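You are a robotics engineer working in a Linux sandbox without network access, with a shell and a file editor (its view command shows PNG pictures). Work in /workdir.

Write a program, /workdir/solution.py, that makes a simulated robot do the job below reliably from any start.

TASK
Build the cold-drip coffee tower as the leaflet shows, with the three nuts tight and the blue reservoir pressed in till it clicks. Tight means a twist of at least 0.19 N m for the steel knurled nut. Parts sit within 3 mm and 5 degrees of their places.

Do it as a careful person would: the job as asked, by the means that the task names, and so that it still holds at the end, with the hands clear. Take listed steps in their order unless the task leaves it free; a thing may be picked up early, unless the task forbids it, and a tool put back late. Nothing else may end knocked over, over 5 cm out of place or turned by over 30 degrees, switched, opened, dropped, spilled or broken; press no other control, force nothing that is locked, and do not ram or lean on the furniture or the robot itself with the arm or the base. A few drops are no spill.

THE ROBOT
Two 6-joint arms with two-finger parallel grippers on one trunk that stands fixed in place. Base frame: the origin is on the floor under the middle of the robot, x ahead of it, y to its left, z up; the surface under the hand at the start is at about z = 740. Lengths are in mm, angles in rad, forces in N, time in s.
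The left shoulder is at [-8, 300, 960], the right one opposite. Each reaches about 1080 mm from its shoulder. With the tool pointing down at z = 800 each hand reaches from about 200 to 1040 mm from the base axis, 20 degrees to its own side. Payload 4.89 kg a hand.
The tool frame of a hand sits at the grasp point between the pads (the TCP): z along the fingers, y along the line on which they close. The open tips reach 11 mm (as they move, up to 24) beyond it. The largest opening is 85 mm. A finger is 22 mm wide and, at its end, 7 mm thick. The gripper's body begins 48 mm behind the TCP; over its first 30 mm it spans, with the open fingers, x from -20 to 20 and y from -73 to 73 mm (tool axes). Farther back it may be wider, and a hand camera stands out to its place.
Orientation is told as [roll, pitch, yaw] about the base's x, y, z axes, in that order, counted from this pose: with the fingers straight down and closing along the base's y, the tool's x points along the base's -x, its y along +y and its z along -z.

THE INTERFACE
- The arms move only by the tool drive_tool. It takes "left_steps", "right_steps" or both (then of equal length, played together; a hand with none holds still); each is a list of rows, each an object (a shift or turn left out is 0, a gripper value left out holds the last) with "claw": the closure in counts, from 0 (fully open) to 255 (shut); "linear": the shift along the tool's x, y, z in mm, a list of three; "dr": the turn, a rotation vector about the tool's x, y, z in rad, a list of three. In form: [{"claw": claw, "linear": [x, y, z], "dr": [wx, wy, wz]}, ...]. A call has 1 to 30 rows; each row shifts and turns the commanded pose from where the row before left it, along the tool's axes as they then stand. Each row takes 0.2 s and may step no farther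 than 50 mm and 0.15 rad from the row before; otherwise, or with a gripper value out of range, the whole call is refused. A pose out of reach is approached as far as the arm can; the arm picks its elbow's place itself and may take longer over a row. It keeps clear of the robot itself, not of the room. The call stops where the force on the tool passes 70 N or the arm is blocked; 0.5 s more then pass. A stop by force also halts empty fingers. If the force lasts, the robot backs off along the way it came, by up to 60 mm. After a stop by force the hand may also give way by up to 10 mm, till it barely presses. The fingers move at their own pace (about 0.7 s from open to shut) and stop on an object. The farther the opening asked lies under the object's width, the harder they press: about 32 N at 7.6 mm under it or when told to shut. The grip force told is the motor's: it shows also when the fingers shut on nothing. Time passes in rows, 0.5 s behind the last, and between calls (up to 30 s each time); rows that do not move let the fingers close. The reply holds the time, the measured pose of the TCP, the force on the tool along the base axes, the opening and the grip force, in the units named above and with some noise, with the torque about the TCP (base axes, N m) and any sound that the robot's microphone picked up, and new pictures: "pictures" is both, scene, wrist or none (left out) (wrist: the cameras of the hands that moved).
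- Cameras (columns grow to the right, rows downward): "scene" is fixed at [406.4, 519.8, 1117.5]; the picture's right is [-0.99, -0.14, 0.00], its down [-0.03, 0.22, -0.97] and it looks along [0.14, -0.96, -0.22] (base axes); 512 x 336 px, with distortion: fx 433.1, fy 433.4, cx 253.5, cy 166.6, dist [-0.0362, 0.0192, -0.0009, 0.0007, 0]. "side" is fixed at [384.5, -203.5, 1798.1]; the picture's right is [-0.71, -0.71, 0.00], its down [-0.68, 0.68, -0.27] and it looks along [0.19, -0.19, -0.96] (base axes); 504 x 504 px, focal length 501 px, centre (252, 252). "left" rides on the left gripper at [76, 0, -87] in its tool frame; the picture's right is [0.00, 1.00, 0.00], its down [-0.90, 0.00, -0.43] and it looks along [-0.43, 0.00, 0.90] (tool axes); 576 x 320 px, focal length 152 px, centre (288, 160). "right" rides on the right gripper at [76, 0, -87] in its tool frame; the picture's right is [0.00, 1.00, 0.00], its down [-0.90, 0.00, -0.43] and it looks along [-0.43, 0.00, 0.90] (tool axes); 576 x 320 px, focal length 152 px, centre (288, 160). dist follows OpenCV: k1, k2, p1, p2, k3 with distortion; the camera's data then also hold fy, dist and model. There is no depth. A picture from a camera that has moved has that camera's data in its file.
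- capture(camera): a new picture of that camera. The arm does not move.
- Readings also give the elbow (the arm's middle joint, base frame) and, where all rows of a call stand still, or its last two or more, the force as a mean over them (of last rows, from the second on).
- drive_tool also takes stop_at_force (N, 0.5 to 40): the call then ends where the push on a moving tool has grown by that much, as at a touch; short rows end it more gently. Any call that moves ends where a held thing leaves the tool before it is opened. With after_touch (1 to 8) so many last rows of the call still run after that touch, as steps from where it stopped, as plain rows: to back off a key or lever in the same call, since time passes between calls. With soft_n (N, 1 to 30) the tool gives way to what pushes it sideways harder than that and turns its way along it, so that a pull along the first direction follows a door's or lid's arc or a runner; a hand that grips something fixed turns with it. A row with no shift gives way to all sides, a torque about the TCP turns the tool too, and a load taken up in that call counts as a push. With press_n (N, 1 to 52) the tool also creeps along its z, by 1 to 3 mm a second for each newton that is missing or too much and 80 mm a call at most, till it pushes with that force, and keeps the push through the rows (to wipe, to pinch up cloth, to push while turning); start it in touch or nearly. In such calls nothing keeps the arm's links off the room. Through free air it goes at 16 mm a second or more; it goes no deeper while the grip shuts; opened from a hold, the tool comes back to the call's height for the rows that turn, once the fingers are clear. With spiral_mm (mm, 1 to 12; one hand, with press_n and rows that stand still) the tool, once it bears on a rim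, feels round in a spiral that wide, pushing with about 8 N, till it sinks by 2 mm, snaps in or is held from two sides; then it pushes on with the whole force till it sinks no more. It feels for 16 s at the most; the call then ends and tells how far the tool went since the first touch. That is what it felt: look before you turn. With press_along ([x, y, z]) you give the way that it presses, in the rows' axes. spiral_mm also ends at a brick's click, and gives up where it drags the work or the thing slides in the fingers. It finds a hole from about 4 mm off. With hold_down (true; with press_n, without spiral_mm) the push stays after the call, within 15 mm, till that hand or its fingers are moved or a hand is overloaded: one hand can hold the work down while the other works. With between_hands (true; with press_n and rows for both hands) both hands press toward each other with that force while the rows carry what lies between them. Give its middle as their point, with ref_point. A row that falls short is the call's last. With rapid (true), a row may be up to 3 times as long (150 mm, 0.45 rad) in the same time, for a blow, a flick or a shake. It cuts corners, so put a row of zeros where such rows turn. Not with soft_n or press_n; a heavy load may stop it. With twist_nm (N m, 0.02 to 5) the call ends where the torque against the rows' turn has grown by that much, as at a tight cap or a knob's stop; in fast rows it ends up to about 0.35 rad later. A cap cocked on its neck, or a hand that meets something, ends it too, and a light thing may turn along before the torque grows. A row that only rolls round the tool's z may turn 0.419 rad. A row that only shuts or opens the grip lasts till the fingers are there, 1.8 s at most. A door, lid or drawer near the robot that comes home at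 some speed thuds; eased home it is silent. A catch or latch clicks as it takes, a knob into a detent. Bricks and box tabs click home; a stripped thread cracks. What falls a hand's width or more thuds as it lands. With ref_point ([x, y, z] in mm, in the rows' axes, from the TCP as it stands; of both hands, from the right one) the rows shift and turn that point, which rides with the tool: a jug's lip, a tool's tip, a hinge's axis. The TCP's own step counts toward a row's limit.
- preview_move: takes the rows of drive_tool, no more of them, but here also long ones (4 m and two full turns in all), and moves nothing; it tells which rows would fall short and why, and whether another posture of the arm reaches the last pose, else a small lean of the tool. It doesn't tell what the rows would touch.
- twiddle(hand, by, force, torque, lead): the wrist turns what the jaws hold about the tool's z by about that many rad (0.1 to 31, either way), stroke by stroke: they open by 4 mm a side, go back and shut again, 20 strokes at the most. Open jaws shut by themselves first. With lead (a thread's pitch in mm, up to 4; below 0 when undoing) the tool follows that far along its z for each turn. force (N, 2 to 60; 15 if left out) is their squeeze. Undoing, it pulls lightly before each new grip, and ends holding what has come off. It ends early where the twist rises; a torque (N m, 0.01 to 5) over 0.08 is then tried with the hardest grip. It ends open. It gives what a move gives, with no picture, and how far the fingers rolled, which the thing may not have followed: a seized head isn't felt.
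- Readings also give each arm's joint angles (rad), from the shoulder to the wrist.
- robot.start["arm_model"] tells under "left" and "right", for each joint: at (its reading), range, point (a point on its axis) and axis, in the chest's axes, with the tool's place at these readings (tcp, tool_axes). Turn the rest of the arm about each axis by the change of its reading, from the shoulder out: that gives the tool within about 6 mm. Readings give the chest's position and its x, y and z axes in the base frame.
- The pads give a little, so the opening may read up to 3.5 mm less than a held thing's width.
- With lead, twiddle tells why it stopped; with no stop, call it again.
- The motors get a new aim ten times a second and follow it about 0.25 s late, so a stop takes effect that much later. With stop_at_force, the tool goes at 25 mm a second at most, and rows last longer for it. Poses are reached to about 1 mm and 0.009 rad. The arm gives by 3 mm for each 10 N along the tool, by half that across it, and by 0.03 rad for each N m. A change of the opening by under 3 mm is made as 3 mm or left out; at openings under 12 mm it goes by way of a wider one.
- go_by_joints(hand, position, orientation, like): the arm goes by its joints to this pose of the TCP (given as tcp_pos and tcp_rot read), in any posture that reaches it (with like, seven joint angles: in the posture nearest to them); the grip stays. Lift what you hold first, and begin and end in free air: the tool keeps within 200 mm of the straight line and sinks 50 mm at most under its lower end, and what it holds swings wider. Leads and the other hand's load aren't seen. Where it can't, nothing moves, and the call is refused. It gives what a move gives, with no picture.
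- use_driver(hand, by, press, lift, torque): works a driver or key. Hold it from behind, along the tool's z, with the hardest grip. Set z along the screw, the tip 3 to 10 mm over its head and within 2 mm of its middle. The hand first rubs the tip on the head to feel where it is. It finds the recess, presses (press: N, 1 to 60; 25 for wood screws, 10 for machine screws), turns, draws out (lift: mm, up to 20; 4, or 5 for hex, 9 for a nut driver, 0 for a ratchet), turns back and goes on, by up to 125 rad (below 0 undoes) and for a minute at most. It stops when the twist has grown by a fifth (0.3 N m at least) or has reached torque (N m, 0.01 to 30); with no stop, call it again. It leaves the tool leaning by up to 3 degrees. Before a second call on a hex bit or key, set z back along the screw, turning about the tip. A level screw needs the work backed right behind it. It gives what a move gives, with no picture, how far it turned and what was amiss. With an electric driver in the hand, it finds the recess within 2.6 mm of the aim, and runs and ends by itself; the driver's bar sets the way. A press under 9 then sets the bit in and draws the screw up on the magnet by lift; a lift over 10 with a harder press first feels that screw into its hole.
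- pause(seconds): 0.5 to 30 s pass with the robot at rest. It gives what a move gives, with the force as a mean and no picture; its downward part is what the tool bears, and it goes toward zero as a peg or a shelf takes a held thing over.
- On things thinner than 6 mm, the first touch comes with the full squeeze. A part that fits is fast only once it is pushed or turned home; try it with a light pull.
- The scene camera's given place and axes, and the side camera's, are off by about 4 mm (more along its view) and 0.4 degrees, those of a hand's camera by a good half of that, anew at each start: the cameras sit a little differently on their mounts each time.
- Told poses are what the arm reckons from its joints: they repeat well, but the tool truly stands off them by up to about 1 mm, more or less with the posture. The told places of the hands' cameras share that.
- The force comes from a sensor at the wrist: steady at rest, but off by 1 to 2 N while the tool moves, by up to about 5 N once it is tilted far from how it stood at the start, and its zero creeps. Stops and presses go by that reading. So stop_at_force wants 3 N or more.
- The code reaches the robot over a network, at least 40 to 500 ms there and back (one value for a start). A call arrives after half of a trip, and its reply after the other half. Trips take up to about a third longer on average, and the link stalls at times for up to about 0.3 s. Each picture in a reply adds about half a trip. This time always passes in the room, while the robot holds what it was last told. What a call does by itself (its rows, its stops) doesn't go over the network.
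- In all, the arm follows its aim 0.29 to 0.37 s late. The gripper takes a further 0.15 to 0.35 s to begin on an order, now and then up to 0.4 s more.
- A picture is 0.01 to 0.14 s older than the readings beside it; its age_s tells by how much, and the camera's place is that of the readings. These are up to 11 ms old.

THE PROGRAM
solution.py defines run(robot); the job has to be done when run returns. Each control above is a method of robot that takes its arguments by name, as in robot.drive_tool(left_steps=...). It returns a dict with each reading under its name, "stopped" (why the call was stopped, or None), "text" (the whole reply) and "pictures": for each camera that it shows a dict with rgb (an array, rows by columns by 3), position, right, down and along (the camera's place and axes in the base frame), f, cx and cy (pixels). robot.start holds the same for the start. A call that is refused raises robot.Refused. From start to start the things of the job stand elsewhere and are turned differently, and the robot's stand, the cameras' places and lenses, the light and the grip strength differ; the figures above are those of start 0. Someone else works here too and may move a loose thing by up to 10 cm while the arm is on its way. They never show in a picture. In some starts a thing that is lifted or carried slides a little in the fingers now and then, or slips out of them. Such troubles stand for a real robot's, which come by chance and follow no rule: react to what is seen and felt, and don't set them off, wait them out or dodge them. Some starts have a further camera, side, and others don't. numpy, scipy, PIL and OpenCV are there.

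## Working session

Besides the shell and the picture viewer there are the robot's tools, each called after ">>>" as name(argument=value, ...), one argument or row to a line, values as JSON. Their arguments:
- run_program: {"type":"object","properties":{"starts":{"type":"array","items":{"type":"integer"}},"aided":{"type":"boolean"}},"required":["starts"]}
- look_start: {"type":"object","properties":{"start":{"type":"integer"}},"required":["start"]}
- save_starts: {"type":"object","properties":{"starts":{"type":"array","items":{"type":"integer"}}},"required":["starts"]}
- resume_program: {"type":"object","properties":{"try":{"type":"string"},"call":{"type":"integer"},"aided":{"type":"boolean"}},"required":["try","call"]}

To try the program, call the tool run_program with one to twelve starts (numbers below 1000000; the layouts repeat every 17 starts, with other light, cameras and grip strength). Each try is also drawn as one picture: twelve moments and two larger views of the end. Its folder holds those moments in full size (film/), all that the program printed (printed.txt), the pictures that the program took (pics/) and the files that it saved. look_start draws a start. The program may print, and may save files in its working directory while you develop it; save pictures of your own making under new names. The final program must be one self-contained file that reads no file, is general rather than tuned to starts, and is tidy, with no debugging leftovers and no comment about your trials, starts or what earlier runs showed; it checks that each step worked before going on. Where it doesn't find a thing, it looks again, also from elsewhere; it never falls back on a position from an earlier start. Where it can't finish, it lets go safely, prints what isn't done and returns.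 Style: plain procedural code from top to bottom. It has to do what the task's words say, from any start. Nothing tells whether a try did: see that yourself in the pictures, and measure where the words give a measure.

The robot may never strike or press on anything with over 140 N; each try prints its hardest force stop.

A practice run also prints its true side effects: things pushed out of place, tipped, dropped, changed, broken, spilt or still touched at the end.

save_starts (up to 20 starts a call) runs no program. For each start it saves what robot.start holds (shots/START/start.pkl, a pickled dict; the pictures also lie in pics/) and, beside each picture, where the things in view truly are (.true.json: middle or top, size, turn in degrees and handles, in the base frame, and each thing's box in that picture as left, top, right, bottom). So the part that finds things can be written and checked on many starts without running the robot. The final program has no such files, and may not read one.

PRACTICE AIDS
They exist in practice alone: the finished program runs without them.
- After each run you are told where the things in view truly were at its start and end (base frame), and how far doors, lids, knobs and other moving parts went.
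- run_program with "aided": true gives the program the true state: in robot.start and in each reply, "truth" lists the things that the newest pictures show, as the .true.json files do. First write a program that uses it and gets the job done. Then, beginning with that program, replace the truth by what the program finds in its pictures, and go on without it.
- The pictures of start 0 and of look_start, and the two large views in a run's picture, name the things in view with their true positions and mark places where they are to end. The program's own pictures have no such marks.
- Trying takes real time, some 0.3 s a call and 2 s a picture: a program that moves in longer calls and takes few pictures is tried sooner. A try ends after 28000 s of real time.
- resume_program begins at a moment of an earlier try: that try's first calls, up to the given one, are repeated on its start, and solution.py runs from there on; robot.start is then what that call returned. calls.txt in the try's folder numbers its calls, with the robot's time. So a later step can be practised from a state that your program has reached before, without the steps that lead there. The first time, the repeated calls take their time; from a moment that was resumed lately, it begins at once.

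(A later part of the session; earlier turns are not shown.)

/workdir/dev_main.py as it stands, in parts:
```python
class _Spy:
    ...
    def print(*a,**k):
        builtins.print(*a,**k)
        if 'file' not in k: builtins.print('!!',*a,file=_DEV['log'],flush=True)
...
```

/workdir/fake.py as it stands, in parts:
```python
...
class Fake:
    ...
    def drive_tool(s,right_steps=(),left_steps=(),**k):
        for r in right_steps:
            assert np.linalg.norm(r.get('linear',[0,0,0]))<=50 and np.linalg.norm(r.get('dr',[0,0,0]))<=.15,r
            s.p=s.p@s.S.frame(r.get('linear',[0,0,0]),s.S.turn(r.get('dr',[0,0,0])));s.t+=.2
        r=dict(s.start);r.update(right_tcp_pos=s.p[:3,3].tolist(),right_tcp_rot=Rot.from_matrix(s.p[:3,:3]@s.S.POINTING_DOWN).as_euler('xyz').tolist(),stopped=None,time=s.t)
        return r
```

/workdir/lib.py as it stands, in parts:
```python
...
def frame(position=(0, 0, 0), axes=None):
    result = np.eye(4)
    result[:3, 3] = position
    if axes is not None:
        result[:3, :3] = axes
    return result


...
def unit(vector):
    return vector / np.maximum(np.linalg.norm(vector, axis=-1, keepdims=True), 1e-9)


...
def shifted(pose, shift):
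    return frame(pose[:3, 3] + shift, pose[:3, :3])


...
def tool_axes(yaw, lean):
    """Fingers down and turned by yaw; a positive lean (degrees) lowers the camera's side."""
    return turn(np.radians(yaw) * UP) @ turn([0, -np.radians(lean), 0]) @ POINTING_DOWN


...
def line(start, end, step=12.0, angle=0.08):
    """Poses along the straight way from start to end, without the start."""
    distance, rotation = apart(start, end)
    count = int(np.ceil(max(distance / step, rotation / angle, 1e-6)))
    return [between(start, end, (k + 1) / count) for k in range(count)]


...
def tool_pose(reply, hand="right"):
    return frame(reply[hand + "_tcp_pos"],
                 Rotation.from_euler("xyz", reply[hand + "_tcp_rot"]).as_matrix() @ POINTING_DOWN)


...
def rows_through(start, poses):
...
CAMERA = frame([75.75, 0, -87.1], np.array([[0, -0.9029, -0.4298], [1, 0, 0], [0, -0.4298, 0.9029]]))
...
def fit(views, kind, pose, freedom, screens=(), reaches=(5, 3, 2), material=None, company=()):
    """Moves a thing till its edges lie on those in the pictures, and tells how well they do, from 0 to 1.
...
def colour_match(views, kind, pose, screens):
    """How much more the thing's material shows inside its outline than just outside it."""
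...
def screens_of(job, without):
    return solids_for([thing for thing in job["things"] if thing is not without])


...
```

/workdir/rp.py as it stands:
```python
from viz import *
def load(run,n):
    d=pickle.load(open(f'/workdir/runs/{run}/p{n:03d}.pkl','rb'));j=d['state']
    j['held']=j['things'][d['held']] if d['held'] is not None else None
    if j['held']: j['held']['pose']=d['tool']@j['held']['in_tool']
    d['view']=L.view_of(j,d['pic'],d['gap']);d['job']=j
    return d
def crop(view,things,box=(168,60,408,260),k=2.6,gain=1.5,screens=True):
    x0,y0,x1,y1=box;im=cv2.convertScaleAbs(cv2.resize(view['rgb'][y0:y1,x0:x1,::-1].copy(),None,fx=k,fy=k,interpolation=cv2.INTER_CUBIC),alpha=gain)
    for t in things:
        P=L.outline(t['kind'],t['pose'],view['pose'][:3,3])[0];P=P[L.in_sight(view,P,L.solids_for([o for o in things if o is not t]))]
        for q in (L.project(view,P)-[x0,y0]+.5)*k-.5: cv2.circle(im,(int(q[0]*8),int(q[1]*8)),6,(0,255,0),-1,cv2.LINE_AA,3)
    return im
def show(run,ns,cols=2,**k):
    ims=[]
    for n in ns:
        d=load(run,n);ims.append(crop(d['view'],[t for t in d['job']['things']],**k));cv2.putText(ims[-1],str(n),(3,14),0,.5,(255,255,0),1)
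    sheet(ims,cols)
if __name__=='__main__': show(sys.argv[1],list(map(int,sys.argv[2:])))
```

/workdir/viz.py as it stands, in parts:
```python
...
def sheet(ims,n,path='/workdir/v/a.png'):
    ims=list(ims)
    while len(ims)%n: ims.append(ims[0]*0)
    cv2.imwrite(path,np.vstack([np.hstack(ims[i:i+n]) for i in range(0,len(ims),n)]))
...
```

>>> run_program(
  starts=[12,7,9,15],
  aided=true,
)

```text
start 12: the program crashed; ended at 728 s after 387 calls; force stops 0; side effects: tower plate is still touched; picture: runs/014_start12/film.png
truly, at the start (base frame, mm): coffee carafe middle [424.0, -251.0, 776.0], turned 4.0 degrees; copper sleeve middle [510.0, -429.0, 794.0], turned -97.0 degrees; copper sleeve middle [503.0, -476.0, 794.0], turned -97.0 degrees; copper sleeve middle [497.0, -523.0, 794.0], turned -97.0 degrees; three-armed plate middle [896.0, -202.0, 746.0], turned -90.0 degrees; copper sleeve middle [564.0, -437.0, 794.0], turned -97.0 degrees; copper sleeve middle [558.0, -483.0, 794.0], turned -97.0 degrees; copper sleeve middle [552.0, -530.0, 794.0], turned -97.0 degrees; three-armed plate middle [903.0, -364.0, 746.0], turned -93.0 degrees; grounds cylinder middle [584.0, -268.0, 771.0], turned 151.0 degrees; white stone filter middle [559.0, -360.0, 757.0], turned -33.0 degrees; black drip spreader middle [712.0, -526.0, 749.0], turned -22.0 degrees; brass dripper middle [685.0, -350.0, 761.0], turned 171.0 degrees; walnut reservoir cover middle [702.0, -443.0, 754.0], turned -85.0 degrees; steel knurled nut middle [916.0, -530.0, 749.0], turned -137.0 degrees; steel knurled nut middle [433.0, -340.0, 749.0], turned 148.0 degrees
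truly, at the end (base frame, mm): coffee carafe middle [732.0, -195.0, 790.0], turned 5.0 degrees; copper sleeve middle [509.0, -431.0, 794.0], turned -98.0 degrees; copper sleeve middle [503.0, -477.0, 794.0], turned -98.0 degrees; copper sleeve middle [705.0, -243.0, 804.0], turned -29.0 degrees; three-armed plate middle [914.0, -139.0, 860.0], turned -89.0 degrees; copper sleeve middle [789.0, -195.0, 804.0], turned -79.0 degrees; copper sleeve middle [557.0, -485.0, 794.0], turned -98.0 degrees; copper sleeve middle [704.0, -146.0, 804.0], turned -39.0 degrees; three-armed plate middle [475.0, -117.0, 746.0], turned 29.0 degrees; grounds cylinder middle [584.0, -268.0, 771.0], turned 151.0 degrees; white stone filter middle [559.0, -360.0, 757.0], turned -33.0 degrees; black drip spreader middle [712.0, -526.0, 749.0], turned -22.0 degrees; brass dripper middle [685.0, -350.0, 761.0], turned 171.0 degrees; walnut reservoir cover middle [702.0, -443.0, 754.0], turned -85.0 degrees; steel knurled nut middle [916.0, -530.0, 749.0], turned -137.0 degrees; steel knurled nut middle [433.0, -340.0, 749.0], turned 148.0 degrees
sleeve: the sleeve finds no way in
plate: the fingers met something at the plate
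plate: the plate does not go down
plate: no clear way
Traceback (most recent call last):
  File "solution.py", line 1699, in do_step
    insert(job, step, dict(plan["put"], seat=seat))
    ~~~~~~^^^^^^^^^^^^^^^^^^^^^^^^^^^^^^^^^^^^^^^^^
  File "solution.py", line 1528, in insert
    seat = hover(job, step, hold)
  File "solution.py", line 1511, in hover
    travel(job, shifted(seat @ turned @ held["grip"]["tool"], hold["rise"] * UP), rest=2)
    ~~~~~~^^^^^^^^^^^^^^^^^^^^^^^^^^^^^^^^^^^^^^^^^^^^^^^^^^^^^^^^^^^^^^^^^^^^^^^^^^^^^^^
  File "solution.py", line 475, in travel
    raise Trouble("no clear way")
<run_path>.Trouble: no clear way

During handling of the above exception, another exception occurred:

Traceback (most recent call last):
  File "solution.py", line 1787, in run
    if not cfg: return _run(spy)
                       ~~~~^^^^^
  File "solution.py", line 1735, in run
    do_step(job, step)
    ~~~~~~~^^^^^^^^^^^
  File "solution.py", line 1777, in do_step
    _do(job,step)
    ~~~^^^^^^^^^^
  File "solution.py", line 1715, in do_step
    recover(job)
    ~~~~~~~^^^^^
  File "solution.py", line 1678, in recover
    set_down(job, next(hold for hold in holds if hold))
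    ~~~~~~~~^^^^^^^^^^^^^^^^^^^^^^^^^^^^^^^^^^^^^^^^^^^
  File "solution.py", line 1622, in set_down
    travel(job, shifted(tool, hold["rise"] * UP), rest=2)
    ~~~~~~^^^^^^^^^^^^^^^^^^^^^^^^^^^^^^^^^^^^^^^^^^^^^^^
  File "solution.py", line 475, in travel
    raise Trouble("no clear way")
<run_path>.Trouble: no clear way

start 7: the program crashed; ended at 937 s after 536 calls; force stops 0; side effects: tower plate is still touched; picture: runs/014_start7/film.png
truly, at the start (base frame, mm): coffee carafe middle [473.0, -279.0, 776.0], turned -178.0 degrees; copper sleeve middle [362.0, -524.0, 794.0], turned -91.0 degrees; copper sleeve middle [361.0, -571.0, 794.0], turned -91.0 degrees; copper sleeve middle [360.0, -618.0, 794.0], turned -91.0 degrees; three-armed plate middle [798.0, -301.0, 746.0], turned -93.0 degrees; copper sleeve middle [417.0, -525.0, 794.0], turned -91.0 degrees; copper sleeve middle [416.0, -572.0, 794.0], turned -91.0 degrees; copper sleeve middle [415.0, -619.0, 794.0], turned -91.0 degrees; three-armed plate middle [794.0, -476.0, 746.0], turned -83.0 degrees; grounds cylinder middle [773.0, -377.0, 771.0], turned 11.0 degrees; white stone filter middle [361.0, -334.0, 757.0], turned -65.0 degrees; black drip spreader middle [783.0, -619.0, 749.0], turned -60.0 degrees; brass dripper middle [626.0, -645.0, 761.0], turned -103.0 degrees; walnut reservoir cover middle [596.0, -480.0, 754.0], turned -98.0 degrees; steel knurled nut middle [541.0, -418.0, 749.0], turned 92.0 degrees; steel knurled nut middle [514.0, -507.0, 749.0], turned -164.0 degrees
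truly, at the end (base frame, mm): coffee carafe middle [632.0, -294.0, 790.0], turned -177.0 degrees; copper sleeve middle [448.0, -195.0, 747.0], turned -13.0 degrees; copper sleeve middle [360.0, -571.0, 794.0], turned -91.0 degrees; copper sleeve middle [605.0, -343.0, 804.0], turned 52.0 degrees; three-armed plate middle [798.0, -301.0, 746.0], turned -93.0 degrees; copper sleeve middle [689.0, -295.0, 804.0], turned -103.0 degrees; copper sleeve middle [605.0, -246.0, 804.0], turned -6.0 degrees; copper sleeve middle [414.0, -619.0, 794.0], turned -91.0 degrees; three-armed plate middle [627.0, -310.0, 978.0], turned 150.0 degrees; grounds cylinder middle [773.0, -377.0, 771.0], turned 11.0 degrees; white stone filter middle [361.0, -334.0, 757.0], turned -65.0 degrees; black drip spreader middle [783.0, -619.0, 749.0], turned -60.0 degrees; brass dripper middle [626.0, -645.0, 761.0], turned -103.0 degrees; walnut reservoir cover middle [596.0, -480.0, 754.0], turned -98.0 degrees; steel knurled nut middle [541.0, -418.0, 749.0], turned 92.0 degrees; steel knurled nut middle [514.0, -507.0, 749.0], turned -164.0 degrees
sleeve: the sleeve finds no way in
sleeve: the sleeve finds no way in
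plate: stopped in row 5 (right hand): the held thing left the tool; the commanded pose is now the measured one
plate: the tower is not seen where it should be
plate: the plate finds no way in
dev abort

start 9: the program crashed; ended at 873 s after 486 calls; force stops 0; side effects: none; picture: runs/014_start9/film.png
truly, at the start (base frame, mm): coffee carafe middle [489.0, -334.0, 776.0], turned 14.0 degrees; copper sleeve middle [267.0, -402.0, 794.0], turned -94.0 degrees; copper sleeve middle [264.0, -449.0, 794.0], turned -94.0 degrees; copper sleeve middle [261.0, -496.0, 794.0], turned -94.0 degrees; three-armed plate middle [696.0, -192.0, 746.0], turned -101.0 degrees; copper sleeve middle [322.0, -405.0, 794.0], turned -94.0 degrees; copper sleeve middle [319.0, -452.0, 794.0], turned -94.0 degrees; copper sleeve middle [316.0, -499.0, 794.0], turned -94.0 degrees; three-armed plate middle [706.0, -406.0, 746.0], turned -90.0 degrees; grounds cylinder middle [459.0, -446.0, 771.0], turned 20.0 degrees; white stone filter middle [360.0, -184.0, 757.0], turned -14.0 degrees; black drip spreader middle [417.0, -539.0, 749.0], turned -40.0 degrees; brass dripper middle [542.0, -439.0, 761.0], turned -114.0 degrees; walnut reservoir cover middle [290.0, -300.0, 754.0], turned 150.0 degrees; steel knurled nut middle [386.0, -430.0, 749.0], turned -73.0 degrees; steel knurled nut middle [703.0, -506.0, 749.0], turned -97.0 degrees
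truly, at the end (base frame, mm): coffee carafe middle [532.0, -195.0, 790.0], turned 13.0 degrees; copper sleeve middle [505.0, -146.0, 804.0], turned 36.0 degrees; copper sleeve middle [264.0, -448.0, 794.0], turned -94.0 degrees; copper sleeve middle [260.0, -494.0, 794.0], turned -79.0 degrees; three-armed plate middle [696.0, -192.0, 746.0], turned -101.0 degrees; copper sleeve middle [322.0, -405.0, 794.0], turned -94.0 degrees; copper sleeve middle [319.0, -452.0, 794.0], turned -94.0 degrees; copper sleeve middle [588.0, -195.0, 804.0], turned 107.0 degrees; three-armed plate middle [706.0, -406.0, 746.0], turned -90.0 degrees; grounds cylinder middle [459.0, -446.0, 771.0], turned 20.0 degrees; white stone filter middle [360.0, -184.0, 757.0], turned -14.0 degrees; black drip spreader middle [417.0, -539.0, 749.0], turned -40.0 degrees; brass dripper middle [542.0, -439.0, 761.0], turned -114.0 degrees; walnut reservoir cover middle [290.0, -300.0, 754.0], turned 150.0 degrees; steel knurled nut middle [386.0, -430.0, 749.0], turned -73.0 degrees; steel knurled nut middle [703.0, -506.0, 749.0], turned -97.0 degrees
sleeve: the sleeve finds no way in
sleeve: the sleeve finds no way in
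sleeve: the sleeve finds no way in
sleeve: stopped in row 5 (right hand): the held thing left the tool; the commanded pose is now the measured one
sleeve: the sleeve is not where it was
dev abort

start 15: the program crashed; ended at 821 s after 355 calls; force stops 0; side effects: none; picture: runs/014_start15/film.png
truly, at the start (base frame, mm): coffee carafe middle [496.0, -264.0, 776.0], turned 127.0 degrees; copper sleeve middle [444.0, -452.0, 794.0], turned -80.0 degrees; copper sleeve middle [452.0, -498.0, 794.0], turned -80.0 degrees; copper sleeve middle [460.0, -544.0, 794.0], turned -80.0 degrees; three-armed plate middle [906.0, -181.0, 746.0], turned -105.0 degrees; copper sleeve middle [498.0, -442.0, 794.0], turned -80.0 degrees; copper sleeve middle [506.0, -489.0, 794.0], turned -80.0 degrees; copper sleeve middle [514.0, -535.0, 794.0], turned -80.0 degrees; three-armed plate middle [908.0, -385.0, 746.0], turned 105.0 degrees; grounds cylinder middle [859.0, -330.0, 771.0], turned -82.0 degrees; white stone filter middle [610.0, -351.0, 757.0], turned -160.0 degrees; black drip spreader middle [654.0, -541.0, 749.0], turned 16.0 degrees; brass dripper middle [722.0, -513.0, 761.0], turned 161.0 degrees; walnut reservoir cover middle [698.0, -441.0, 754.0], turned -85.0 degrees; steel knurled nut middle [590.0, -531.0, 749.0], turned -13.0 degrees; steel knurled nut middle [705.0, -349.0, 749.0], turned -135.0 degrees
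truly, at the end (base frame, mm): coffee carafe middle [733.0, -195.0, 790.0], turned 127.0 degrees; copper sleeve middle [789.0, -194.0, 804.0], turned -21.0 degrees; copper sleeve middle [452.0, -498.0, 794.0], turned -81.0 degrees; copper sleeve middle [705.0, -146.0, 804.0], turned -6.0 degrees; three-armed plate middle [746.0, -195.0, 852.0], turned -90.0 degrees; copper sleeve middle [499.0, -442.0, 794.0], turned -81.0 degrees; copper sleeve middle [506.0, -489.0, 794.0], turned -81.0 degrees; copper sleeve middle [705.0, -243.0, 804.0], turned -7.0 degrees; three-armed plate middle [908.0, -385.0, 746.0], turned 105.0 degrees; grounds cylinder middle [451.0, -310.0, 771.0], turned -79.0 degrees; white stone filter middle [610.0, -351.0, 757.0], turned -160.0 degrees; black drip spreader middle [654.0, -541.0, 749.0], turned 16.0 degrees; brass dripper middle [722.0, -513.0, 761.0], turned 161.0 degrees; walnut reservoir cover middle [698.0, -441.0, 754.0], turned -85.0 degrees; steel knurled nut middle [590.0, -531.0, 749.0], turned -13.0 degrees; steel knurled nut middle [705.0, -349.0, 749.0], turned -135.0 degrees
cylinder: the cylinder does not go down
cylinder: the cylinder finds no way in
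Traceback (most recent call last):
  File "solution.py", line 1699, in do_step
    insert(job, step, dict(plan["put"], seat=seat))
    ~~~~~~^^^^^^^^^^^^^^^^^^^^^^^^^^^^^^^^^^^^^^^^^
  File "solution.py", line 1535, in insert
    enter(job, step, seat)
    ~~~~~^^^^^^^^^^^^^^^^^
  File "solution.py", line 1482, in enter
    raise Trouble(f"the {held['kind']} finds no way in")
<run_path>.Trouble: the cylinder finds no way in

During handling of the above exception, another exception occurred:

Traceback (most recent call last):
  File "solution.py", line 1787, in run
    if not cfg: return _run(spy)
                       ~~~~^^^^^
  File "solution.py", line 1735, in run
    do_step(job, step)
    ~~~~~~~^^^^^^^^^^^
  File "solution.py", line 1777, in do_step
    _do(job,step)
    ~~~^^^^^^^^^^
  File "solution.py", line 1717, in do_step
    search_near(job, middle_of(thing["kind"], thing["pose"]))
    ~~~~~~~~~~~^^^^^^^^^^^^^^^^^^^^^^^^^^^^^^^^^^^^^^^^^^^^^^
  File "solution.py", line 1144, in search_near
    views = look_around(job, spot, count)
  File "solution.py", line 1136, in look_around
    travel(job, pose, rest=2)
    ~~~~~~^^^^^^^^^^^^^^^^^^^
  File "solution.py", line 475, in travel
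    raise Trouble("no clear way")
<run_path>.Trouble: no clear way
```

```bash
cd /workdir && cat > lg <<'EOF'
#!/bin/bash
# lg run from to [width] -> compact log of steps; V=1 keeps the feel lines
awk -v a=$2 -v b=$3 'BEGIN{s=-1} /^== step/{s=$3} s>=a&&s<=b' runs/$1/log.txt | { [ -n "$V" ] && cat || grep -v '^  feel'; } | sed 's/stopped in row/S/; s/(right hand)//; s/; the commanded.*//; s/  */ /g; s/\[ /[/g; s/ \]/]/g; s/\.\]/]/g; s/-0\. /0 /g; s/\([0-9]\)\. /\1 /g; s/\b0\./\./g; s/ poke //; s/in hand/ih/; s/ down /d/;s/confirm/cf/;s/tower/tw/' | tr '\n' ';' | sed 's/== step/\n#/g; s/; pic / p/g' | cut -c1-${4:-1500}; echo
EOF
./lg 014_start9 1 3 1900; ./lg 014_start15 1 5 1300
```

```text
# 1 call 55;sleeve final 38 10/8 [316 -500 752] t=111 p18; cf .73 .73 .88 [0 -.1 -.1] [-.5 -1.5 -2] p19; cf .70 .72 .92 [-.1 -.4 .1] [-.3 -.7 -0]; grip gap 15.2 of 16 [.08 .96 1.8] p20; ih 1.32 1.32 [0 -.5 .1] p21; ih 1.13 1.15 [-.1 -.1 -0]; tw .72 [.2 .5 .7] [.002 -.002 .002];[.7 -.5 -6.3];d173.1 [-.6 3.1];d148.5 [-.1 .3];d123.5 [-.2 .4];d98.3 [-1.2 2.1];d73.9 [.9 .4];d48.7 [.1 .2];d24.0 [-1.2 2.8];d4.1 [.8 .1];d.4 [.2 .1]; seat [.3 1.3 .4]; opened 22.0 [-1 -.82 .09] p22; tw .68 [-.2 .3 .8] [.003 0 -.001]; seated .68 .71 [.5 .1 .1] TRUE [-1.7 -.2 0] t0;
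# 2 call 92;sleeve final 38 10/8 [268 -401 752] t=190 p23; cf .66 .70 .89 [-.6 -.2 .1] [-1.8 -1.5 -1.5] p24; cf .65 .66 .93 [-.6 -.6 .2] [-.9 -.9 .2]; grip gap 16.0 of 16 [-.79 .74 1.6] p25; ih .93 .95 [-.3 .1 -.1] p26; ih 1.18 1.19 [-.1 .1 -0]; tw .60 [.1 -.1 1.1] [.002 -.002 0];[-.9 -1.9 1];[-.6 -1.9 1.1];[-.6 -2.1 1.2];[-.7 -2.7 1.1] p27; ih 1.17 1.22 [0 .2 0];[-.6 -2.3 1.1];[-.7 -2.7 1.2];[-.6 -2.5 1.3];[-.4 -2.4 1.1] p28; ih 1.21 1.22 [0 0 -0];[-.8 -2.2 1.3];[-.6 -2.5 1];[-.4 -2.6 1.1];[-.2 -2.5 1.2] p29; ih 1.22 1.23 [0 .1 -0];[-.2 -2.6 1.1];[-.3 -2.4 1.3];[-.2 -2.6 1.1];[-.8 -2.4 1.1] p30; ih 1.16 1.19 [0 0 0];[-1 -2.5 .9];[-.9 -2.3 1.2];[-.9 -2.4 1.1];[-.9 -2.6 1] p31; ih 1.18 1.20 [0 0 0];[-.8 -2.3 1.2];[-.8 -2.4 1.2];[-.5 -2.6 1.1];[-.7 -2.5 1.2] p32; ih 1.22 1.22 [0 0 0];!! sleeve: the sleeve finds no way in p33; ih 1.20 1.23 [-.3 0 .2]; opened 29.6 [.12 .97 1.74] p34 p35 p36 p37;search bar1.15 rac0.93 res1.06t90 spr1.12 dri1.14 sle1.10 sle1.04 sle1.03 sle0.98 pla1.22 pla1.21 cov1.21 cyl0.82 fil0.94 nut1.00 nut0.94 nut0.84 sle1.17 [];sleeve final 38 10/8 [418 -326 740] t=372 p38; cf .70 .71 .85 [-.2 -.6 0] [0 -1.5 -1.2] p39; cf .72 .74 .91 [.1 -.9 .2] [0 -.5 1.3]; grip gap 15.6 of 16 [-.11 .65 1.32] p40; ih 1.30 1.29 [0 0 .7] p41; ih 1.17 1.17 [0 .3 0]; tw .62 [.2 .3 1.4] [.002 -.001 0];[-.3 -2.7 1.3];[-.3 -2.7 1.1];[0 -2.7 1.2];[0 -2.5 1.1] p42; ih 1.21 1.21 [.1 -.1 0];[-.4 -2.9 1.2];[-.4 -3 1.4];[-.4 -3 1.1];[-.4 -3 1.2] p43; ih 1.20 1.21 [0 0 -0];[-.4 -2.9 1.1];[-.3 -2.8 1.1];[-.2 -3.1 1.2];[-.2 -3 1.2] p44; ih 1.19 1.19 [0 -.1 -0];[-.3 -3 1.1];[-.6 -3.1 1.2];[-.5 -2.5 1.2];[-.2 -2.6 1.2] p45; ih 1.20 1.20 [.1 -.1 0];[-.3 -2.6 1.4];[-.1 -2.6 1.2];[-.3 -2.8 1.2];[-.2 -2.7 1.3] p46; ih 1.19 1.21 [0 0 0];[-.1 -2.7 1.1];[-1 -2.8 1.1];[-.9 -2.7 1.2];[-.6 -2.7 1.1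] p47; ih 1.22 1.21 [0 .1 -0];!! sleeve: the sleeve finds no way in p48; ih 1.23 1.27 [-.3 -.1 -.1
# 3 call 462;sleeve final 38 10/8 [261 -496 752] t=816 p73; cf .54 .57 .89 [-.2 .2 -0] [-2.1 -1 -1.9] p74; cf .55 .64 .92 [-.3 0 .1] [-2.4 -1.2 -.4]; grip gap 14.8 of 16 [-1.05 .34 1.18];!! sleeve: S 5 : the held thing left the tool p75; RESYNC [23.255 .996]; RESYNC [31.845 .664] p76 p77 p78;search bar1.15 rac0.93 res1.06t90 spr1.12 dri1.14 sle1.04 sle1.03 pla1.22 pla1.21 cov1.21 cyl0.82 fil0.94 nut1.00 nut0.94 nut0.84 sle1.09 sle1.09 [];sleeve final 38 10/8 [260 -495 752] t=863 p79; cf .49 .59 .89 [0 -.6 .1] [-2.1 -2 -1.8];!! sleeve: the sleeve is not where it was;


# 1 call 52;sleeve final 38 10/8 [460 -544 752] t=127 p18; cf .56 .56 .87 [-.2 -.2 0] [.5 -1.1 -1] p19; cf .56 .65 .92 [-.3 -.3 .1] [.5 -2.1 -.9]; grip gap 14.8 of 16 [-.55 1.25 -.44] p20; ih 1.23 1.31 [-.3 .4 -.7] [.1 -.4 -1.4] -.007 p21; ih 1.12 1.14 [0 .3 0]; tw .61 [-.2 .4 -.5] [0 0 -0];[1.1 -.4 -6.2];d190.5 [-.6 .9];d166.0 [.3 .8];d141.0 [.2 -.1];d115.5 [.5 -.5];d91.0 [.5 .1];d66.3 [-.1 .1];d41.3 [.8 .7];d16.6 [.8 .5];d3.8 [.5 0];d-.5 [.5 .6]; seat [.9 .3 -.5]; opened 22.0 [.7 2.04 -1.04] p22; tw .59 [-.1 .1 -0] [.002 .001 .001]; seated .64 .79 [0 1.2 -.2] TRUE [1.4 -.9 0] t0;
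# 2 call 89;sleeve final 38 10/8 [514 -535 752] t=215 p23; cf .55 .55 .88 [0 .2 -.1] [.4 -1.5 -1.9] p24; cf .61 .61 .92 [-.2 -.1 -.1] [.3 -1.8 -1.1]; grip gap 15.8 of 16 [-1.37 1.21 -.05] p25; ih 1.20 1.27 [-.2 -.4 -.4] [.1 -1.6 -1.4] -.007 p26; ih 1.23 1.26 [.2 .2 -0]; tw .61 [-.1 -.4 -.1] [.001 .001 .002];[.4 0 -5.4];d173.9 [.6 -.3];d149.1 [0 -.5];d124.2 [.9 0];d99.5 [.6 .4];d74.4 [.8 -.2];d49.1 [.1 -.1];d24.5 [.4 -.5];d4.4 [.2 .7];d-.9 [1.6 .3]; seat [1.2 .4 -.9]; opened 21.6 [1.38 2.21 -.29] p27; tw .60 [.3 .3 -.5] [.001 .001 0]; seated .64 .78 [.4 -.5 .1] TRUE [.4 -.6 0] t0;
# 3 call 124;sleeve final 38 10/8 [444 -451 752] t=301 p28; cf .47 .49 .67 [-.4 -.2 -0] [-.3 -.6 -.2] p29; cf .54 .53 .68 [-.5 -.3 -.1] [0 -1.3 -.8]; grip gap 14.8 of 16 [-.19 .94 -1.1] p30; ih 1.08 1.10 [.5 -.8 -.2] p31; ih 1.25 1.28 [.2 .2 .2]; tw .64 [-.8 -.3 -.3] [-.001 .001 .001];[1.3 -.2 -4.3];d175.0 [1.4 -.1];d149.5 [1.3 -.1];d124.9 [.4 .2];d100.4 [2 .2];d75.7 [2 .2];d50.6 [.2 .2];d25.5 [.8 -.2];d3.7 [0 .4];d-1.1 [.2 .8]; seat [1 .2 -1.1]; opened 22.0 [.1 2.54 -.62] p32; tw .53 [.4 .1 -.6] [0 .002 -.002]; seated .58 .72 [.6 .4 .1] TRUE [.4 .1 0] t0;
# 4 call 160 p33 p34 p35; tw .56 [0 .1 .2] [.001 .002 .005];plate final -15 10/10 [891 -178 740] t=402 p36; cf .75 .76 .78 [.3 .7 .1] [.3 .9 .2] p37; cf .75 .76 .82 [.3 .8 -.1] [.7 1.2 -1.1]; grip gap 28.1 of 28.0 [-1.24 .23 .31] p38; ih .83 .89 [-.3 -.1 -.4] [1 1.2 -2.7] -.024 p39; ih .56 .60 [0 .3 .2]; tw .72 [-.3 .8 -0] [0 .001 -.003];[-.9 .9 1.1];[-.1 .3 1];[.8 .5 1.3];[-2.2 .5 -4.2];d90.8 [-.1 -.6];d65.5 [.4 -.7];d40.1 [.3 -.4];d14.5 [.4 -.4];d4.6 [-.4 -.6];d1.3 [-.4 -.8]; seat [-1.5 -1.8 1.3]; opened 33.8 [-1.19 .47 -.9] p40; tw .66 [-.9 -.2 .1] [.002 .001 .002]; seated .67 .39 [-.5 .1 -.2] TRUE [15.2 -.4 0] t0;
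# 5 call 206;cylinder final 0 10/10 [858 -330 740] t=493 p41; cf .31 .32 .86 [.7 .6 0] [.6 .7 2.1] p42; cf .34 .34 .90 [.3 .7 -.4] [-.7 .8 2.2]; grip gap 49.3 of 50 [-.47 1.22 -.02] p43; ih .58 .69 [-.8 0 -.7] [1.1 0 -19.5] -.011 p44; ih .67 .84 [-.1 0 -0] [.1 .1 -2.8] -.02; tw .64 [.6 -.4 -1.2] [0 .001 0]; receiver .64 [-.4 .3 -0];[-1.2 -.5 -5.9];d4.4 [.1 -.7];d4.4 [-1.1 0];d4.3 [-.9 -.2];d4.3 [-.3 .3];d4.7 [.3 .3];!! cylinder: the cylinder does not go down p45; ih .86 .86 [.1 0 0]; opened 63.4 [.53 .79 -.73] p46 p47 p48 p49;search bar1.21 rac0.94 res1.06t90 spr1.05 dri1.16 sle1.15 sle1.05 sle1.00 pla1.13 cov1.21 fil0.99 nut1.00 nut0.92 nut0.79 cyl0.85 [];cylinder final 0 10/10 [467 -234 740] t=602 p50; cf .30 .31 .78 [.5 .3 0] [.5 .3 1.3] p51; cf .30 .33 .84 [.2 .1 -.2] [-.7 .3 2.1]; grip gap 49.3 of 50 [-.31 .76 -1.09] p52; ih .78 .82 [.3 0 -.2] p53; ih .80 .85 [-.1 0 -.1]; tw .62 [0 -.3 -1.2] [-.001 0 .006]; receiver .60 [-.6 0 -0];[-1.5 -.7 -1.1];[-2.7 -1 .2];[-2.8 -.9 .2];[-1.4 -.6 -1] p54; ih .76 .84 [.1 .1 .1] [11.9 0 1.7] -.289;[-1.2 -.8 -1.1];[-1.5 -1.2 -.8];[-.9 -.9 -1.3];[-1.3 -.9 -.7] p55; ih .80 .86 [.1 .1 .1] [11.8 0 1.7] -.288;[-1.2 -.8 -1];[-1.6 -.9 -.5];[-1 -1 -.9];[-1.1 -.8 -1.3] p56; ih .79 .85 [0 .1 0] [12 0 1.8] -.291;[-.6 -.5 -1.5];[-.7 -.7 -1.1];[-.9 -.7 -
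```

```bash
cd /workdir && python3 - <<'EOF'
from rp import *
show('014_start15',[42,43,44,45,52,53],3,box=(188,40,388,250),k=2.2,gain=1.3)
EOF
./lg 014_start12 4 4 2600; ./lg 014_start7 4 4 1900
```

```text
# 4 call 307 p51 p52 p53; tw .62 [-.1 -.1 -0] [0 .002 .01];plate final -15 10/10 [882 -202 740] t=566 p54; cf .79 .79 .76 [.2 .2 -0] [.2 .2 -.2] p55; cf .47 .47 .49 [.1 .3 -0] [.2 .2 -.2];!! plate: the fingers met something at the plate p56 p57 p58 p59;search bar1.27 rac1.01 res1.20t90 spr1.15 dri1.23 sle1.05 sle1.03 sle1.01 pla1.23 cov1.24 cyl0.87 fil1.11 nut1.02 nut0.99 nut0.92 pla1.21 [];plate final -15 10/10 [888 -363 740] t=606 p60; cf .80 .80 .75 [.1 0 0] [0 .1 .3] p61; cf .77 .77 .79 [.2 0 -0] [.2 0 -.2]; grip gap 27.9 of 28.0 [.65 .35 .57] p62; ih .87 .94 [-.3 .2 -.1] [-.2 0 2.4] -.101 p63; ih .52 .54 [0 0 -0]; tw .75 [-.3 .2 -.1] [.001 -.001 .003];[-.7 .1 -3.3];d108.3 [-.5 .5];d108.3 [.1 .2];d108.3 [.3 .2];d108.3 [.5 .1];d108.3 [.6 .2];!! plate: the plate does not go down p64; ih .96 1.03 [-.1 0 0] [-.1 -.1 2] -.095; opened 40.9 [-.2 -.55 .09] p65 p66 p67 p68;search bar1.27 rac1.01 res1.20t90 spr1.15 dri1.23 sle1.05 sle1.03 sle1.01 cov1.24 cyl0.87 fil1.11 nut1.02 nut0.99 nut0.92 pla1.21 pla1.16 [];plate final -15 8/6 [899 -138 740] t=698 p69; cf .81 .81 .78 [.1 -.1 .1] [-.1 -.4 .8] p70; cf .80 .79 .82 [0 -.1 -0] [0 -.1 -.1]; grip gap 27.9 of 28.0 [-.02 -.37 -.2] p71; ih .91 .92 [0 .3 -.1];!! plate: no clear way;


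# 4 call 370 p63 p64 p65; tw .65 [-1.4 -.8 .2] [-.002 0 -.01];plate final -15 10/10 [780 -478 740] t=654 p66; cf .81 .81 .76 [.3 -.3 .1] [.3 -.3 .2] p67; cf .77 .77 .80 [.2 -.1 -.1] [.4 -.4 -.9]; grip gap 28.0 of 28.0 [-.41 -.32 .99];!! plate: S 5 : the held thing left the tool p68 p69 p70 p71;search bar1.27 rac0.99 res1.18t90 spr1.16 dri1.12 sle1.08 sle0.98 pla1.20 cov1.25 cyl0.95 fil1.07 nut1.02 nut1.00 nut0.97 sle1.11t90 pla1.20 [];plate final -30 5/10 [764 -463 740] t=699 p72; cf .82 .82 .76 [.2 .2 .1] [.2 0 .9] p73; cf .79 .79 .80 [0 .1 .1] [0 0 .4]; grip gap 28.0 of 28.0 [-1.17 1.13 1.43] p74; ih .89 .92 [-.1 0 -.4] p75; ih 1.00 1.03 [-.1 .1 -.1]; tw .00 [0 0 0] [0 0 0] p76 p77 p78; tw .61 [.2 -.8 .4] [-.003 .001 -.001] p79; ih .93 1.02 [-.1 0 -.1] [0 -.3 -1.1] .013; tw .00 [0 0 0] [0 0 0] p80 p81 p82; tw .61 [0 -.1 -.1] [-.002 .001 0];!! plate: the tw is not seen where it should be p83; ih .98 1.07 [0 .2 -.1] [.1 .2 -3.3] .006; opened 40.8 [-.59 -1.01 .84] p84 p85 p86 p87;search bar1.27 rac0.99 res1.18t90 spr1.16 dri1.12 sle1.08 sle0.98 pla1.20 cov1.25 cyl0.95 fil1.07 nut1.02 nut1.00 nut0.97 sle1.11t90 pla1.13 [];plate final -15 10/10 [474 -336 740] t=809 p88; cf .83 .84 .64 [0 -.3 .1] [-.1 -.2 .8] p89; cf .78 .78 .66 [0 -.1 -0] [.1 -.1 -.2]; grip gap 28.0 of 28.0 [-.32 .1 .85] p90; ih 1.03 1.04 [.1 -.1 .2] p91; ih .56 .62 [.1 -.1 .1]; tw .68 [-.3 .1 -0] [0 0 .003];[3 -.6 1.1];[2.8 -.3 1.1];[2.7 -.6 1.1];[2.7 -.7 1.2] p92; ih .51 .59 [0 .1 -0] [-.1 .3 2.2] -.094;[2.6 -.4 1.1];[3 -.6 1];[3 -.9 1.2];[2.7 -.9 .9] p93; ih .55 .57 [-.1 0 -.1];[2.7 -.8 .9];[2.8 -.8 1];[2.6 -.8 1.1];[2.6 -.6 .9] p94; ih .52 .58 [0 .1 -0] [-.1 .2 2.1] -.094;[3.1 -.9 .9];[3 -.8 .9];[2.8 -.7 .7];[2.9 -.6 .7] p95; ih .55 .56 [0 0 -0];[3.6 -1.1 .9];[3.6 -.8 .8];[3.3 -1 1];[3.1 -1.1 .9] p96; ih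 .54 .57 [.1 0 0];[3 -.9 .9];[3 -1 .8];[2.9 -.9 .8];[3.2 -1.1 1] p97; ih .55 .57 [0 0 -0];!! plate
```

View /workdir/v/a.png

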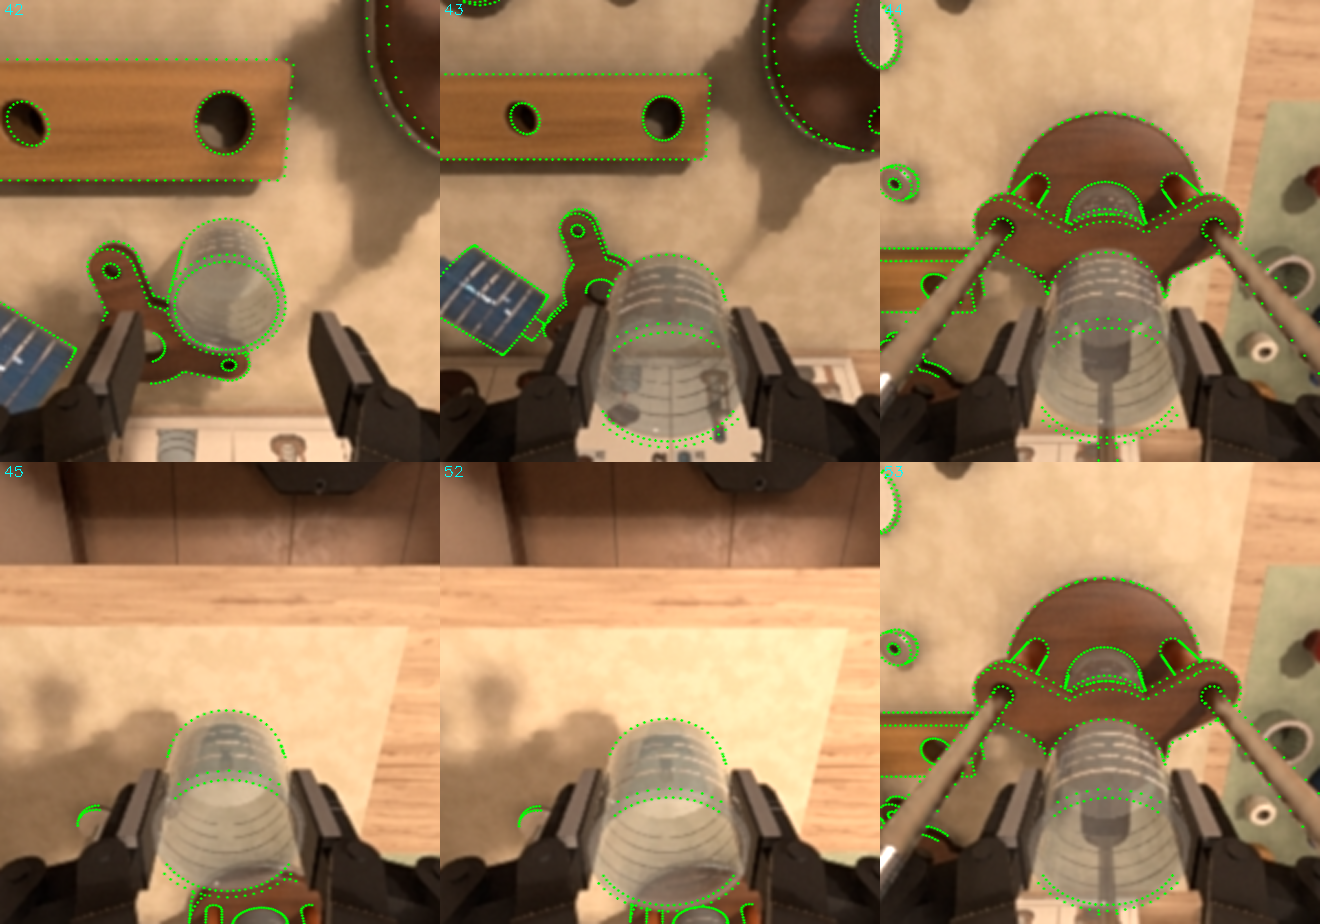

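```bash
cd /workdir && python3 - <<'EOF'
from rp import *
ims=[]
for run,n in (('014_start15',52),('014_start15',43),('012_start12',15)):
    d=load(run,n);h=d['job']['held'];v=d['view']
    ims.append(crop(v,[],box=(238,125,338,255),k=4.4,gain=1.3))
    S=L.screens_of(d['job'],h);out=[]
    for dz in range(-2,22,1):
        P=L.shifted(h['pose'],-dz*L.UP);p,s=L.fit([v],h['kind'],P,np.diag([1,.2,.2,0,0,0])[:3],S,(2,2));out.append((round(100*s),round(100*L.colour_match([v],h['kind'],p,S))))
    print(n,' '.join(f'{a}/{b}' for a,b in out))
sheet(ims,3)
EOF
```

```text
52 39/69 34/70 42/71 43/71 45/72 37/74 18/78 17/76 15/74 18/67 18/66 16/66 17/64 16/63 18/57 18/56 24/55 26/53 26/56 24/56 20/53 19/49 16/45 18/45
43 18/40 22/41 34/46 37/46 37/47 40/48 40/48 39/49 36/48 18/51 18/54 23/57 28/59 35/60 34/60 29/61 25/62 24/62 25/64 25/66 34/67 35/68 33/68 32/68
15 44/45 44/44 49/45 49/45 41/46 29/47 26/47 25/50 25/51 24/52 29/54 37/56 36/57 33/57 31/57 32/58 30/60 31/61 30/62 33/64 32/65 30/65 28/67 24/68
```

View /workdir/v/a.png

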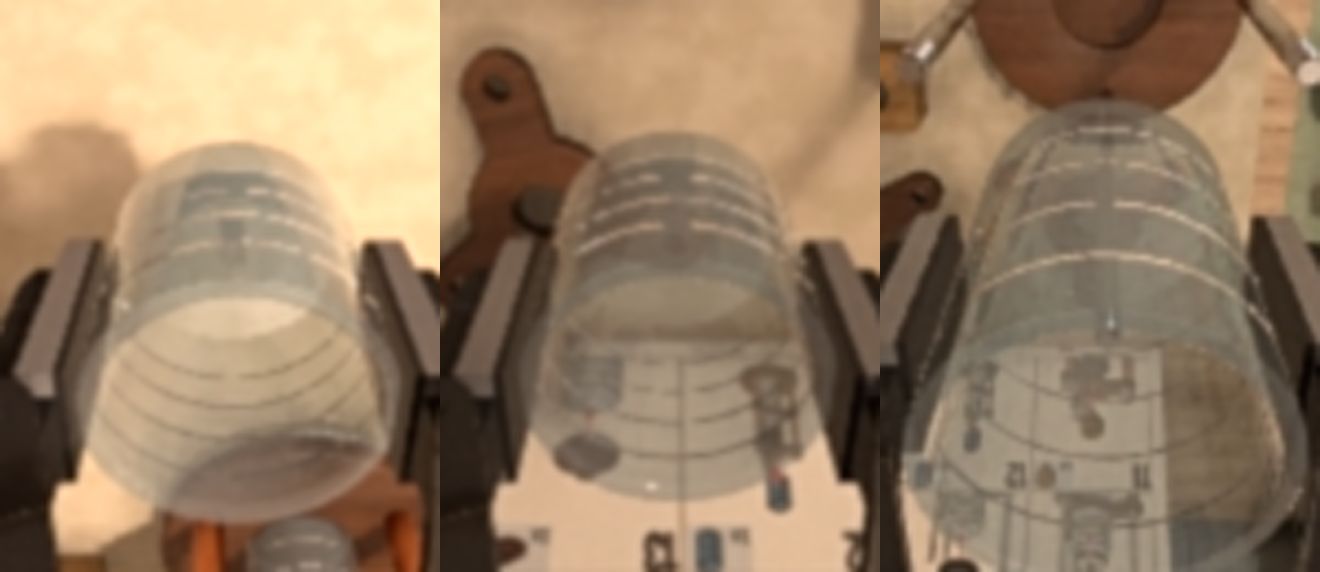

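```bash
cd /workdir && python3 - <<'EOF'
from rp import *
ims=[]
for run,n in (('014_start12',62),('014_start12',63),('014_start12',64),('014_start7',75),('014_start7',91),('014_start15',39)):
    d=load(run,n);h=d['job']['held'];v=d['view']
    ims.append(crop(v,d['job']['things'],box=(178,100,398,300) if n!=75 else (118,10,458,319),k=2 if n!=75 else 440/340,gain=1.6)[:400,:440]);print(ims[-1].shape)
    ims[-1]=cv2.resize(ims[-1],(440,400))
sheet(ims,3)
EOF
```

```text
(400, 440, 3)
(400, 440, 3)
(400, 440, 3)
(400, 440, 3)
(400, 440, 3)
(400, 440, 3)
```

View /workdir/v/a.png

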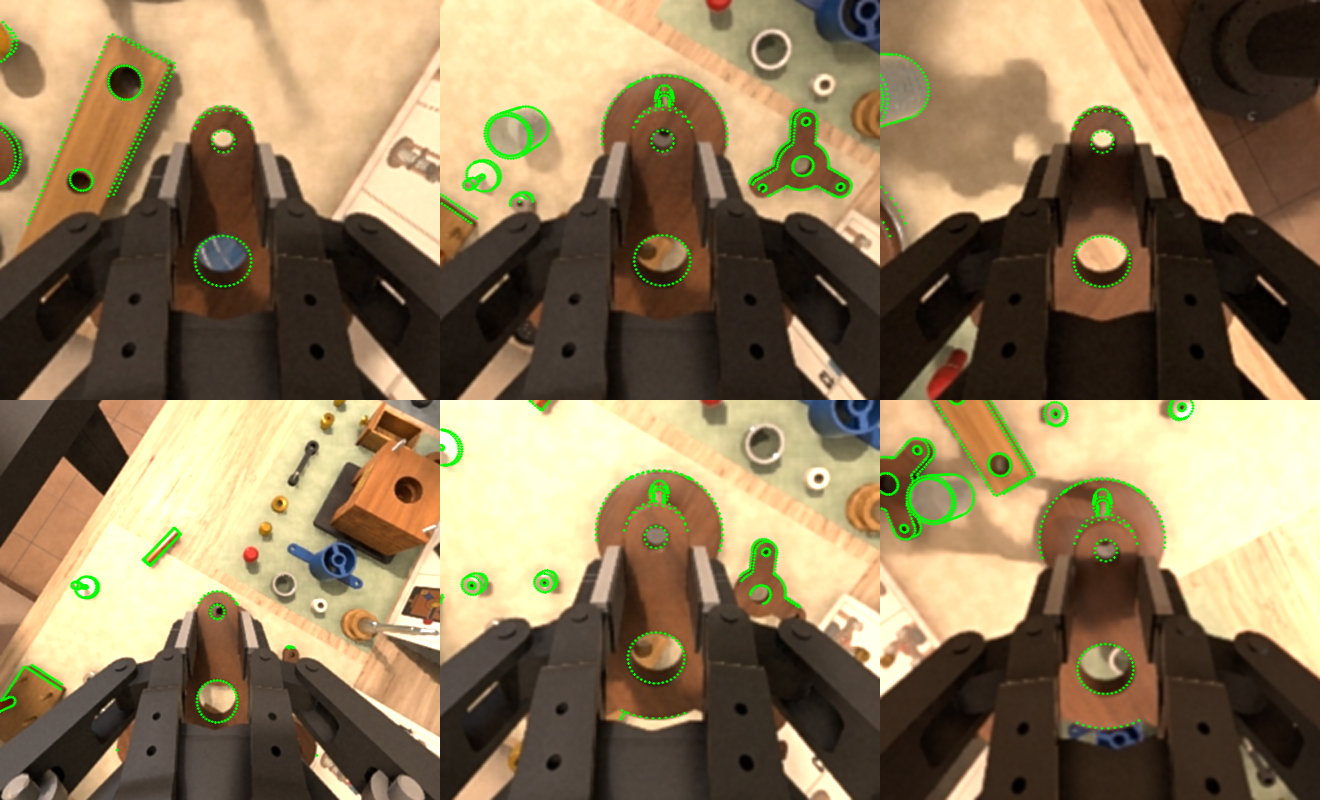

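```bash
cd /workdir && V=1 ./lg 014_start12 4 4 1700 | cut -c 250-1500; python3 - <<'EOF'
from rp import *
for run,n in (('014_start12',55),('014_start12',63),('014_start15',39),('014_start7',91)):
    d=load(run,n);h=d['job']['held'];print(d['call'],np.round(d['tool'][:3,3]))
    if h:
        print(np.linalg.inv(h['in_tool'])[:3,3],d['tool'][:3,2],h['pose'][:3,3],h['pose'][:3,0],h['pose'][:3,2],[t for t in d['truth'] if 'plate' in t['name'] and t['centre'][2]>900])
EOF
sed -n '345,372p' runs/014_start12/calls.txt | tr '\n' ' '; ls runs/014_start12/film
```

```text
mething at the plate p56 p57 p58 p59;search bar1.27 rac1.01 res1.20t90 spr1.15 dri1.23 sle1.05 sle1.03 sle1.01 pla1.23 cov1.24 cyl0.87 fil1.11 nut1.02 nut0.99 nut0.92 pla1.21 [];plate final -15 10/10 [888 -363 740] t=606 p60; cf .80 .80 .75 [.1 0 0] [0 .1 .3] p61; cf .77 .77 .79 [.2 0 -0] [.2 0 -.2]; grip gap 27.9 of 28.0 [.65 .35 .57] p62; ih .87 .94 [-.3 .2 -.1] [-.2 0 2.4] -.101 p63; ih .52 .54 [0 0 -0]; tw .75 [-.3 .2 -.1] [.001 -.001 .003];[-.7 .1 -3.3]; feel [-.9 .3 17.9] [0 .6 1.2] S;d108.3 [-.5 .5]; feel [-.6 0 25] [1.1 .6 1.2] S;d108.3 [.1 .2]; feel [-.6 -.1 25] [1.5 .4 1.4] S;d108.3 [.3 .2]; feel [-.6 -.1 25] [1.3 .4 1.5] S;d108.3 [.5 .1]; feel [-.6 -.2 25] [1.3 .3 1] S;d108.3 [.6 .2];!! plate: the plate does not go down p64; ih .96 1.03 [-.1 0 0] [-.1 -.1 2] -.095; feel [-1.9 1.2 5.4] [-.3 -.8 1.6] S; opened 40.9 [-.2 -.55 .09] p65 p66 p67 p68;search bar1.27 rac1.01 res1.20t90 spr1.15 dri1.23 sle1.05 sle1.03 sle1.01 cov1.24 cyl0.87 fil1.11 nut1.02 nut0.99 nut0.92 pla1.21 pla1.16 [];plate final -15 8/6 [899 -138 740] t=698 p69; cf .81 .81 .78 [.1 -.1 .1] [-.1 -.4 .8] p70; cf .80 .79 .82 [0 -.1 -0] [0 -.1 -.1]; grip gap 27.9 of 28.0 [-.02 -.37 -.2] p71; ih .91 .92 [0 .3 -.1];!! plate: no clear way;

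319 [ 860. -168.  816.]
344 [ 712. -160. 1008.]
[40.31 -0.15 30.89] [-0.14  0.22 -0.97] [ 731.63 -194.52  977.51] [-0.51  0.86 -0.  ] [0.01 0.   1.  ] [{'name': 'three-armed plate', 'centre': [746.0, -195.0, 984.0], 'size': [125.0, 112.0, 12.0], 'yaw': -90.0, 'tilt': 1, 'foot_top_z': [977.0, 991.0]}]
180 [ 712. -229. 1010.]
[39.85  0.11 32.34] [-0.12 -0.22 -0.97] [ 731.57 -194.21  977.54] [-0.5  -0.87  0.  ] [-0.  0.  1.] [{'name': 'three-armed plate', 'centre': [747.0, -194.0, 983.0], 'size': [125.0, 112.0, 12.0], 'yaw': -90.0, 'tilt': 0, 'foot_top_z': [977.0, 990.0]}]
457 [ 616. -265. 1007.]
[37.44  0.08 31.07] [-0.13  0.22 -0.97] [ 634.58 -297.65  976.24] [-0.5   0.87 -0.  ] [-0.  0.  1.] [{'name': 'three-armed plate', 'centre': [628.0, -310.0, 983.0], 'size': [125.0, 112.0, 12.0], 'yaw': 150.0, 'tilt': 0, 'foot_top_z': [976.0, 989.0]}]
345 638.9 s drive_tool 346 640.0 s drive_tool 347 642.9 s drive_tool 348 644.6 s drive_tool 349 645.8 s drive_tool 350 646.8 s drive_tool 351 648.1 s drive_tool 352 649.4 s drive_tool 353 650.6 s drive_tool 354 651.9 s drive_tool 355 653.1 s drive_tool 356 654.3 s drive_tool 357 655.6 s drive_tool 358 656.8 s drive_tool 359 658.2 s drive_tool 360 663.1 s drive_tool 361 663.3 s capture 362 669.0 s drive_tool 363 672.1 s drive_tool 364 673.5 s drive_tool 365 675.3 s drive_tool 366 677.8 s drive_tool 367 679.5 s drive_tool 368 683.4 s drive_tool 369 683.7 s capture 370 689.6 s drive_tool 371 689.8 s capture 372 694.8 s drive_tool 00_0s.png
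01_27s.png
02_75s.png
03_116s.png
04_148s.png
05_186s.png
06_232s.png
07_289s.png
08_361s.png
09_499s.png
10_617s.png
11_728s.png
```

```bash
cd /workdir && cat > dev_peek.py <<'EOF'
def peek(robot,target,name,yaw=-90,lean=60,dist=210):
    r=robot.pause(seconds=0.5);start=tool_pose(r,'left')
    axes=tool_axes(yaw,lean);ray=unit(axes@CAMERA[:3,:3]@[0,-0.3,1])
    goal=frame(np.array(target)-dist*ray-axes@CAMERA[:3,3],axes)
    over=frame(goal[:3,3]+[0,120,150],axes)
    rows=rows_through(start,line(start,over,45,.14)+line(over,goal,20,.14))
    for i in range(0,len(rows),30): r=robot.drive_tool(left_steps=rows[i:i+30],stop_at_force=None) if 0 else robot.drive_tool(left_steps=rows[i:i+30])
    print(r['stopped'],r['left_tcp_pos'],goal[:3,3])
    for c in ('left','right','scene'): cv2.imwrite(f'{name}_{c}.png',robot.capture(camera=c)['pictures'][c]['rgb'][:,:,::-1])
def run(robot):
    peek(robot,[745,-195,960],'peek',yaw=-100,lean=55,dist=260)
EOF
./mk dev_peek.py
```

```text
(no output)
```

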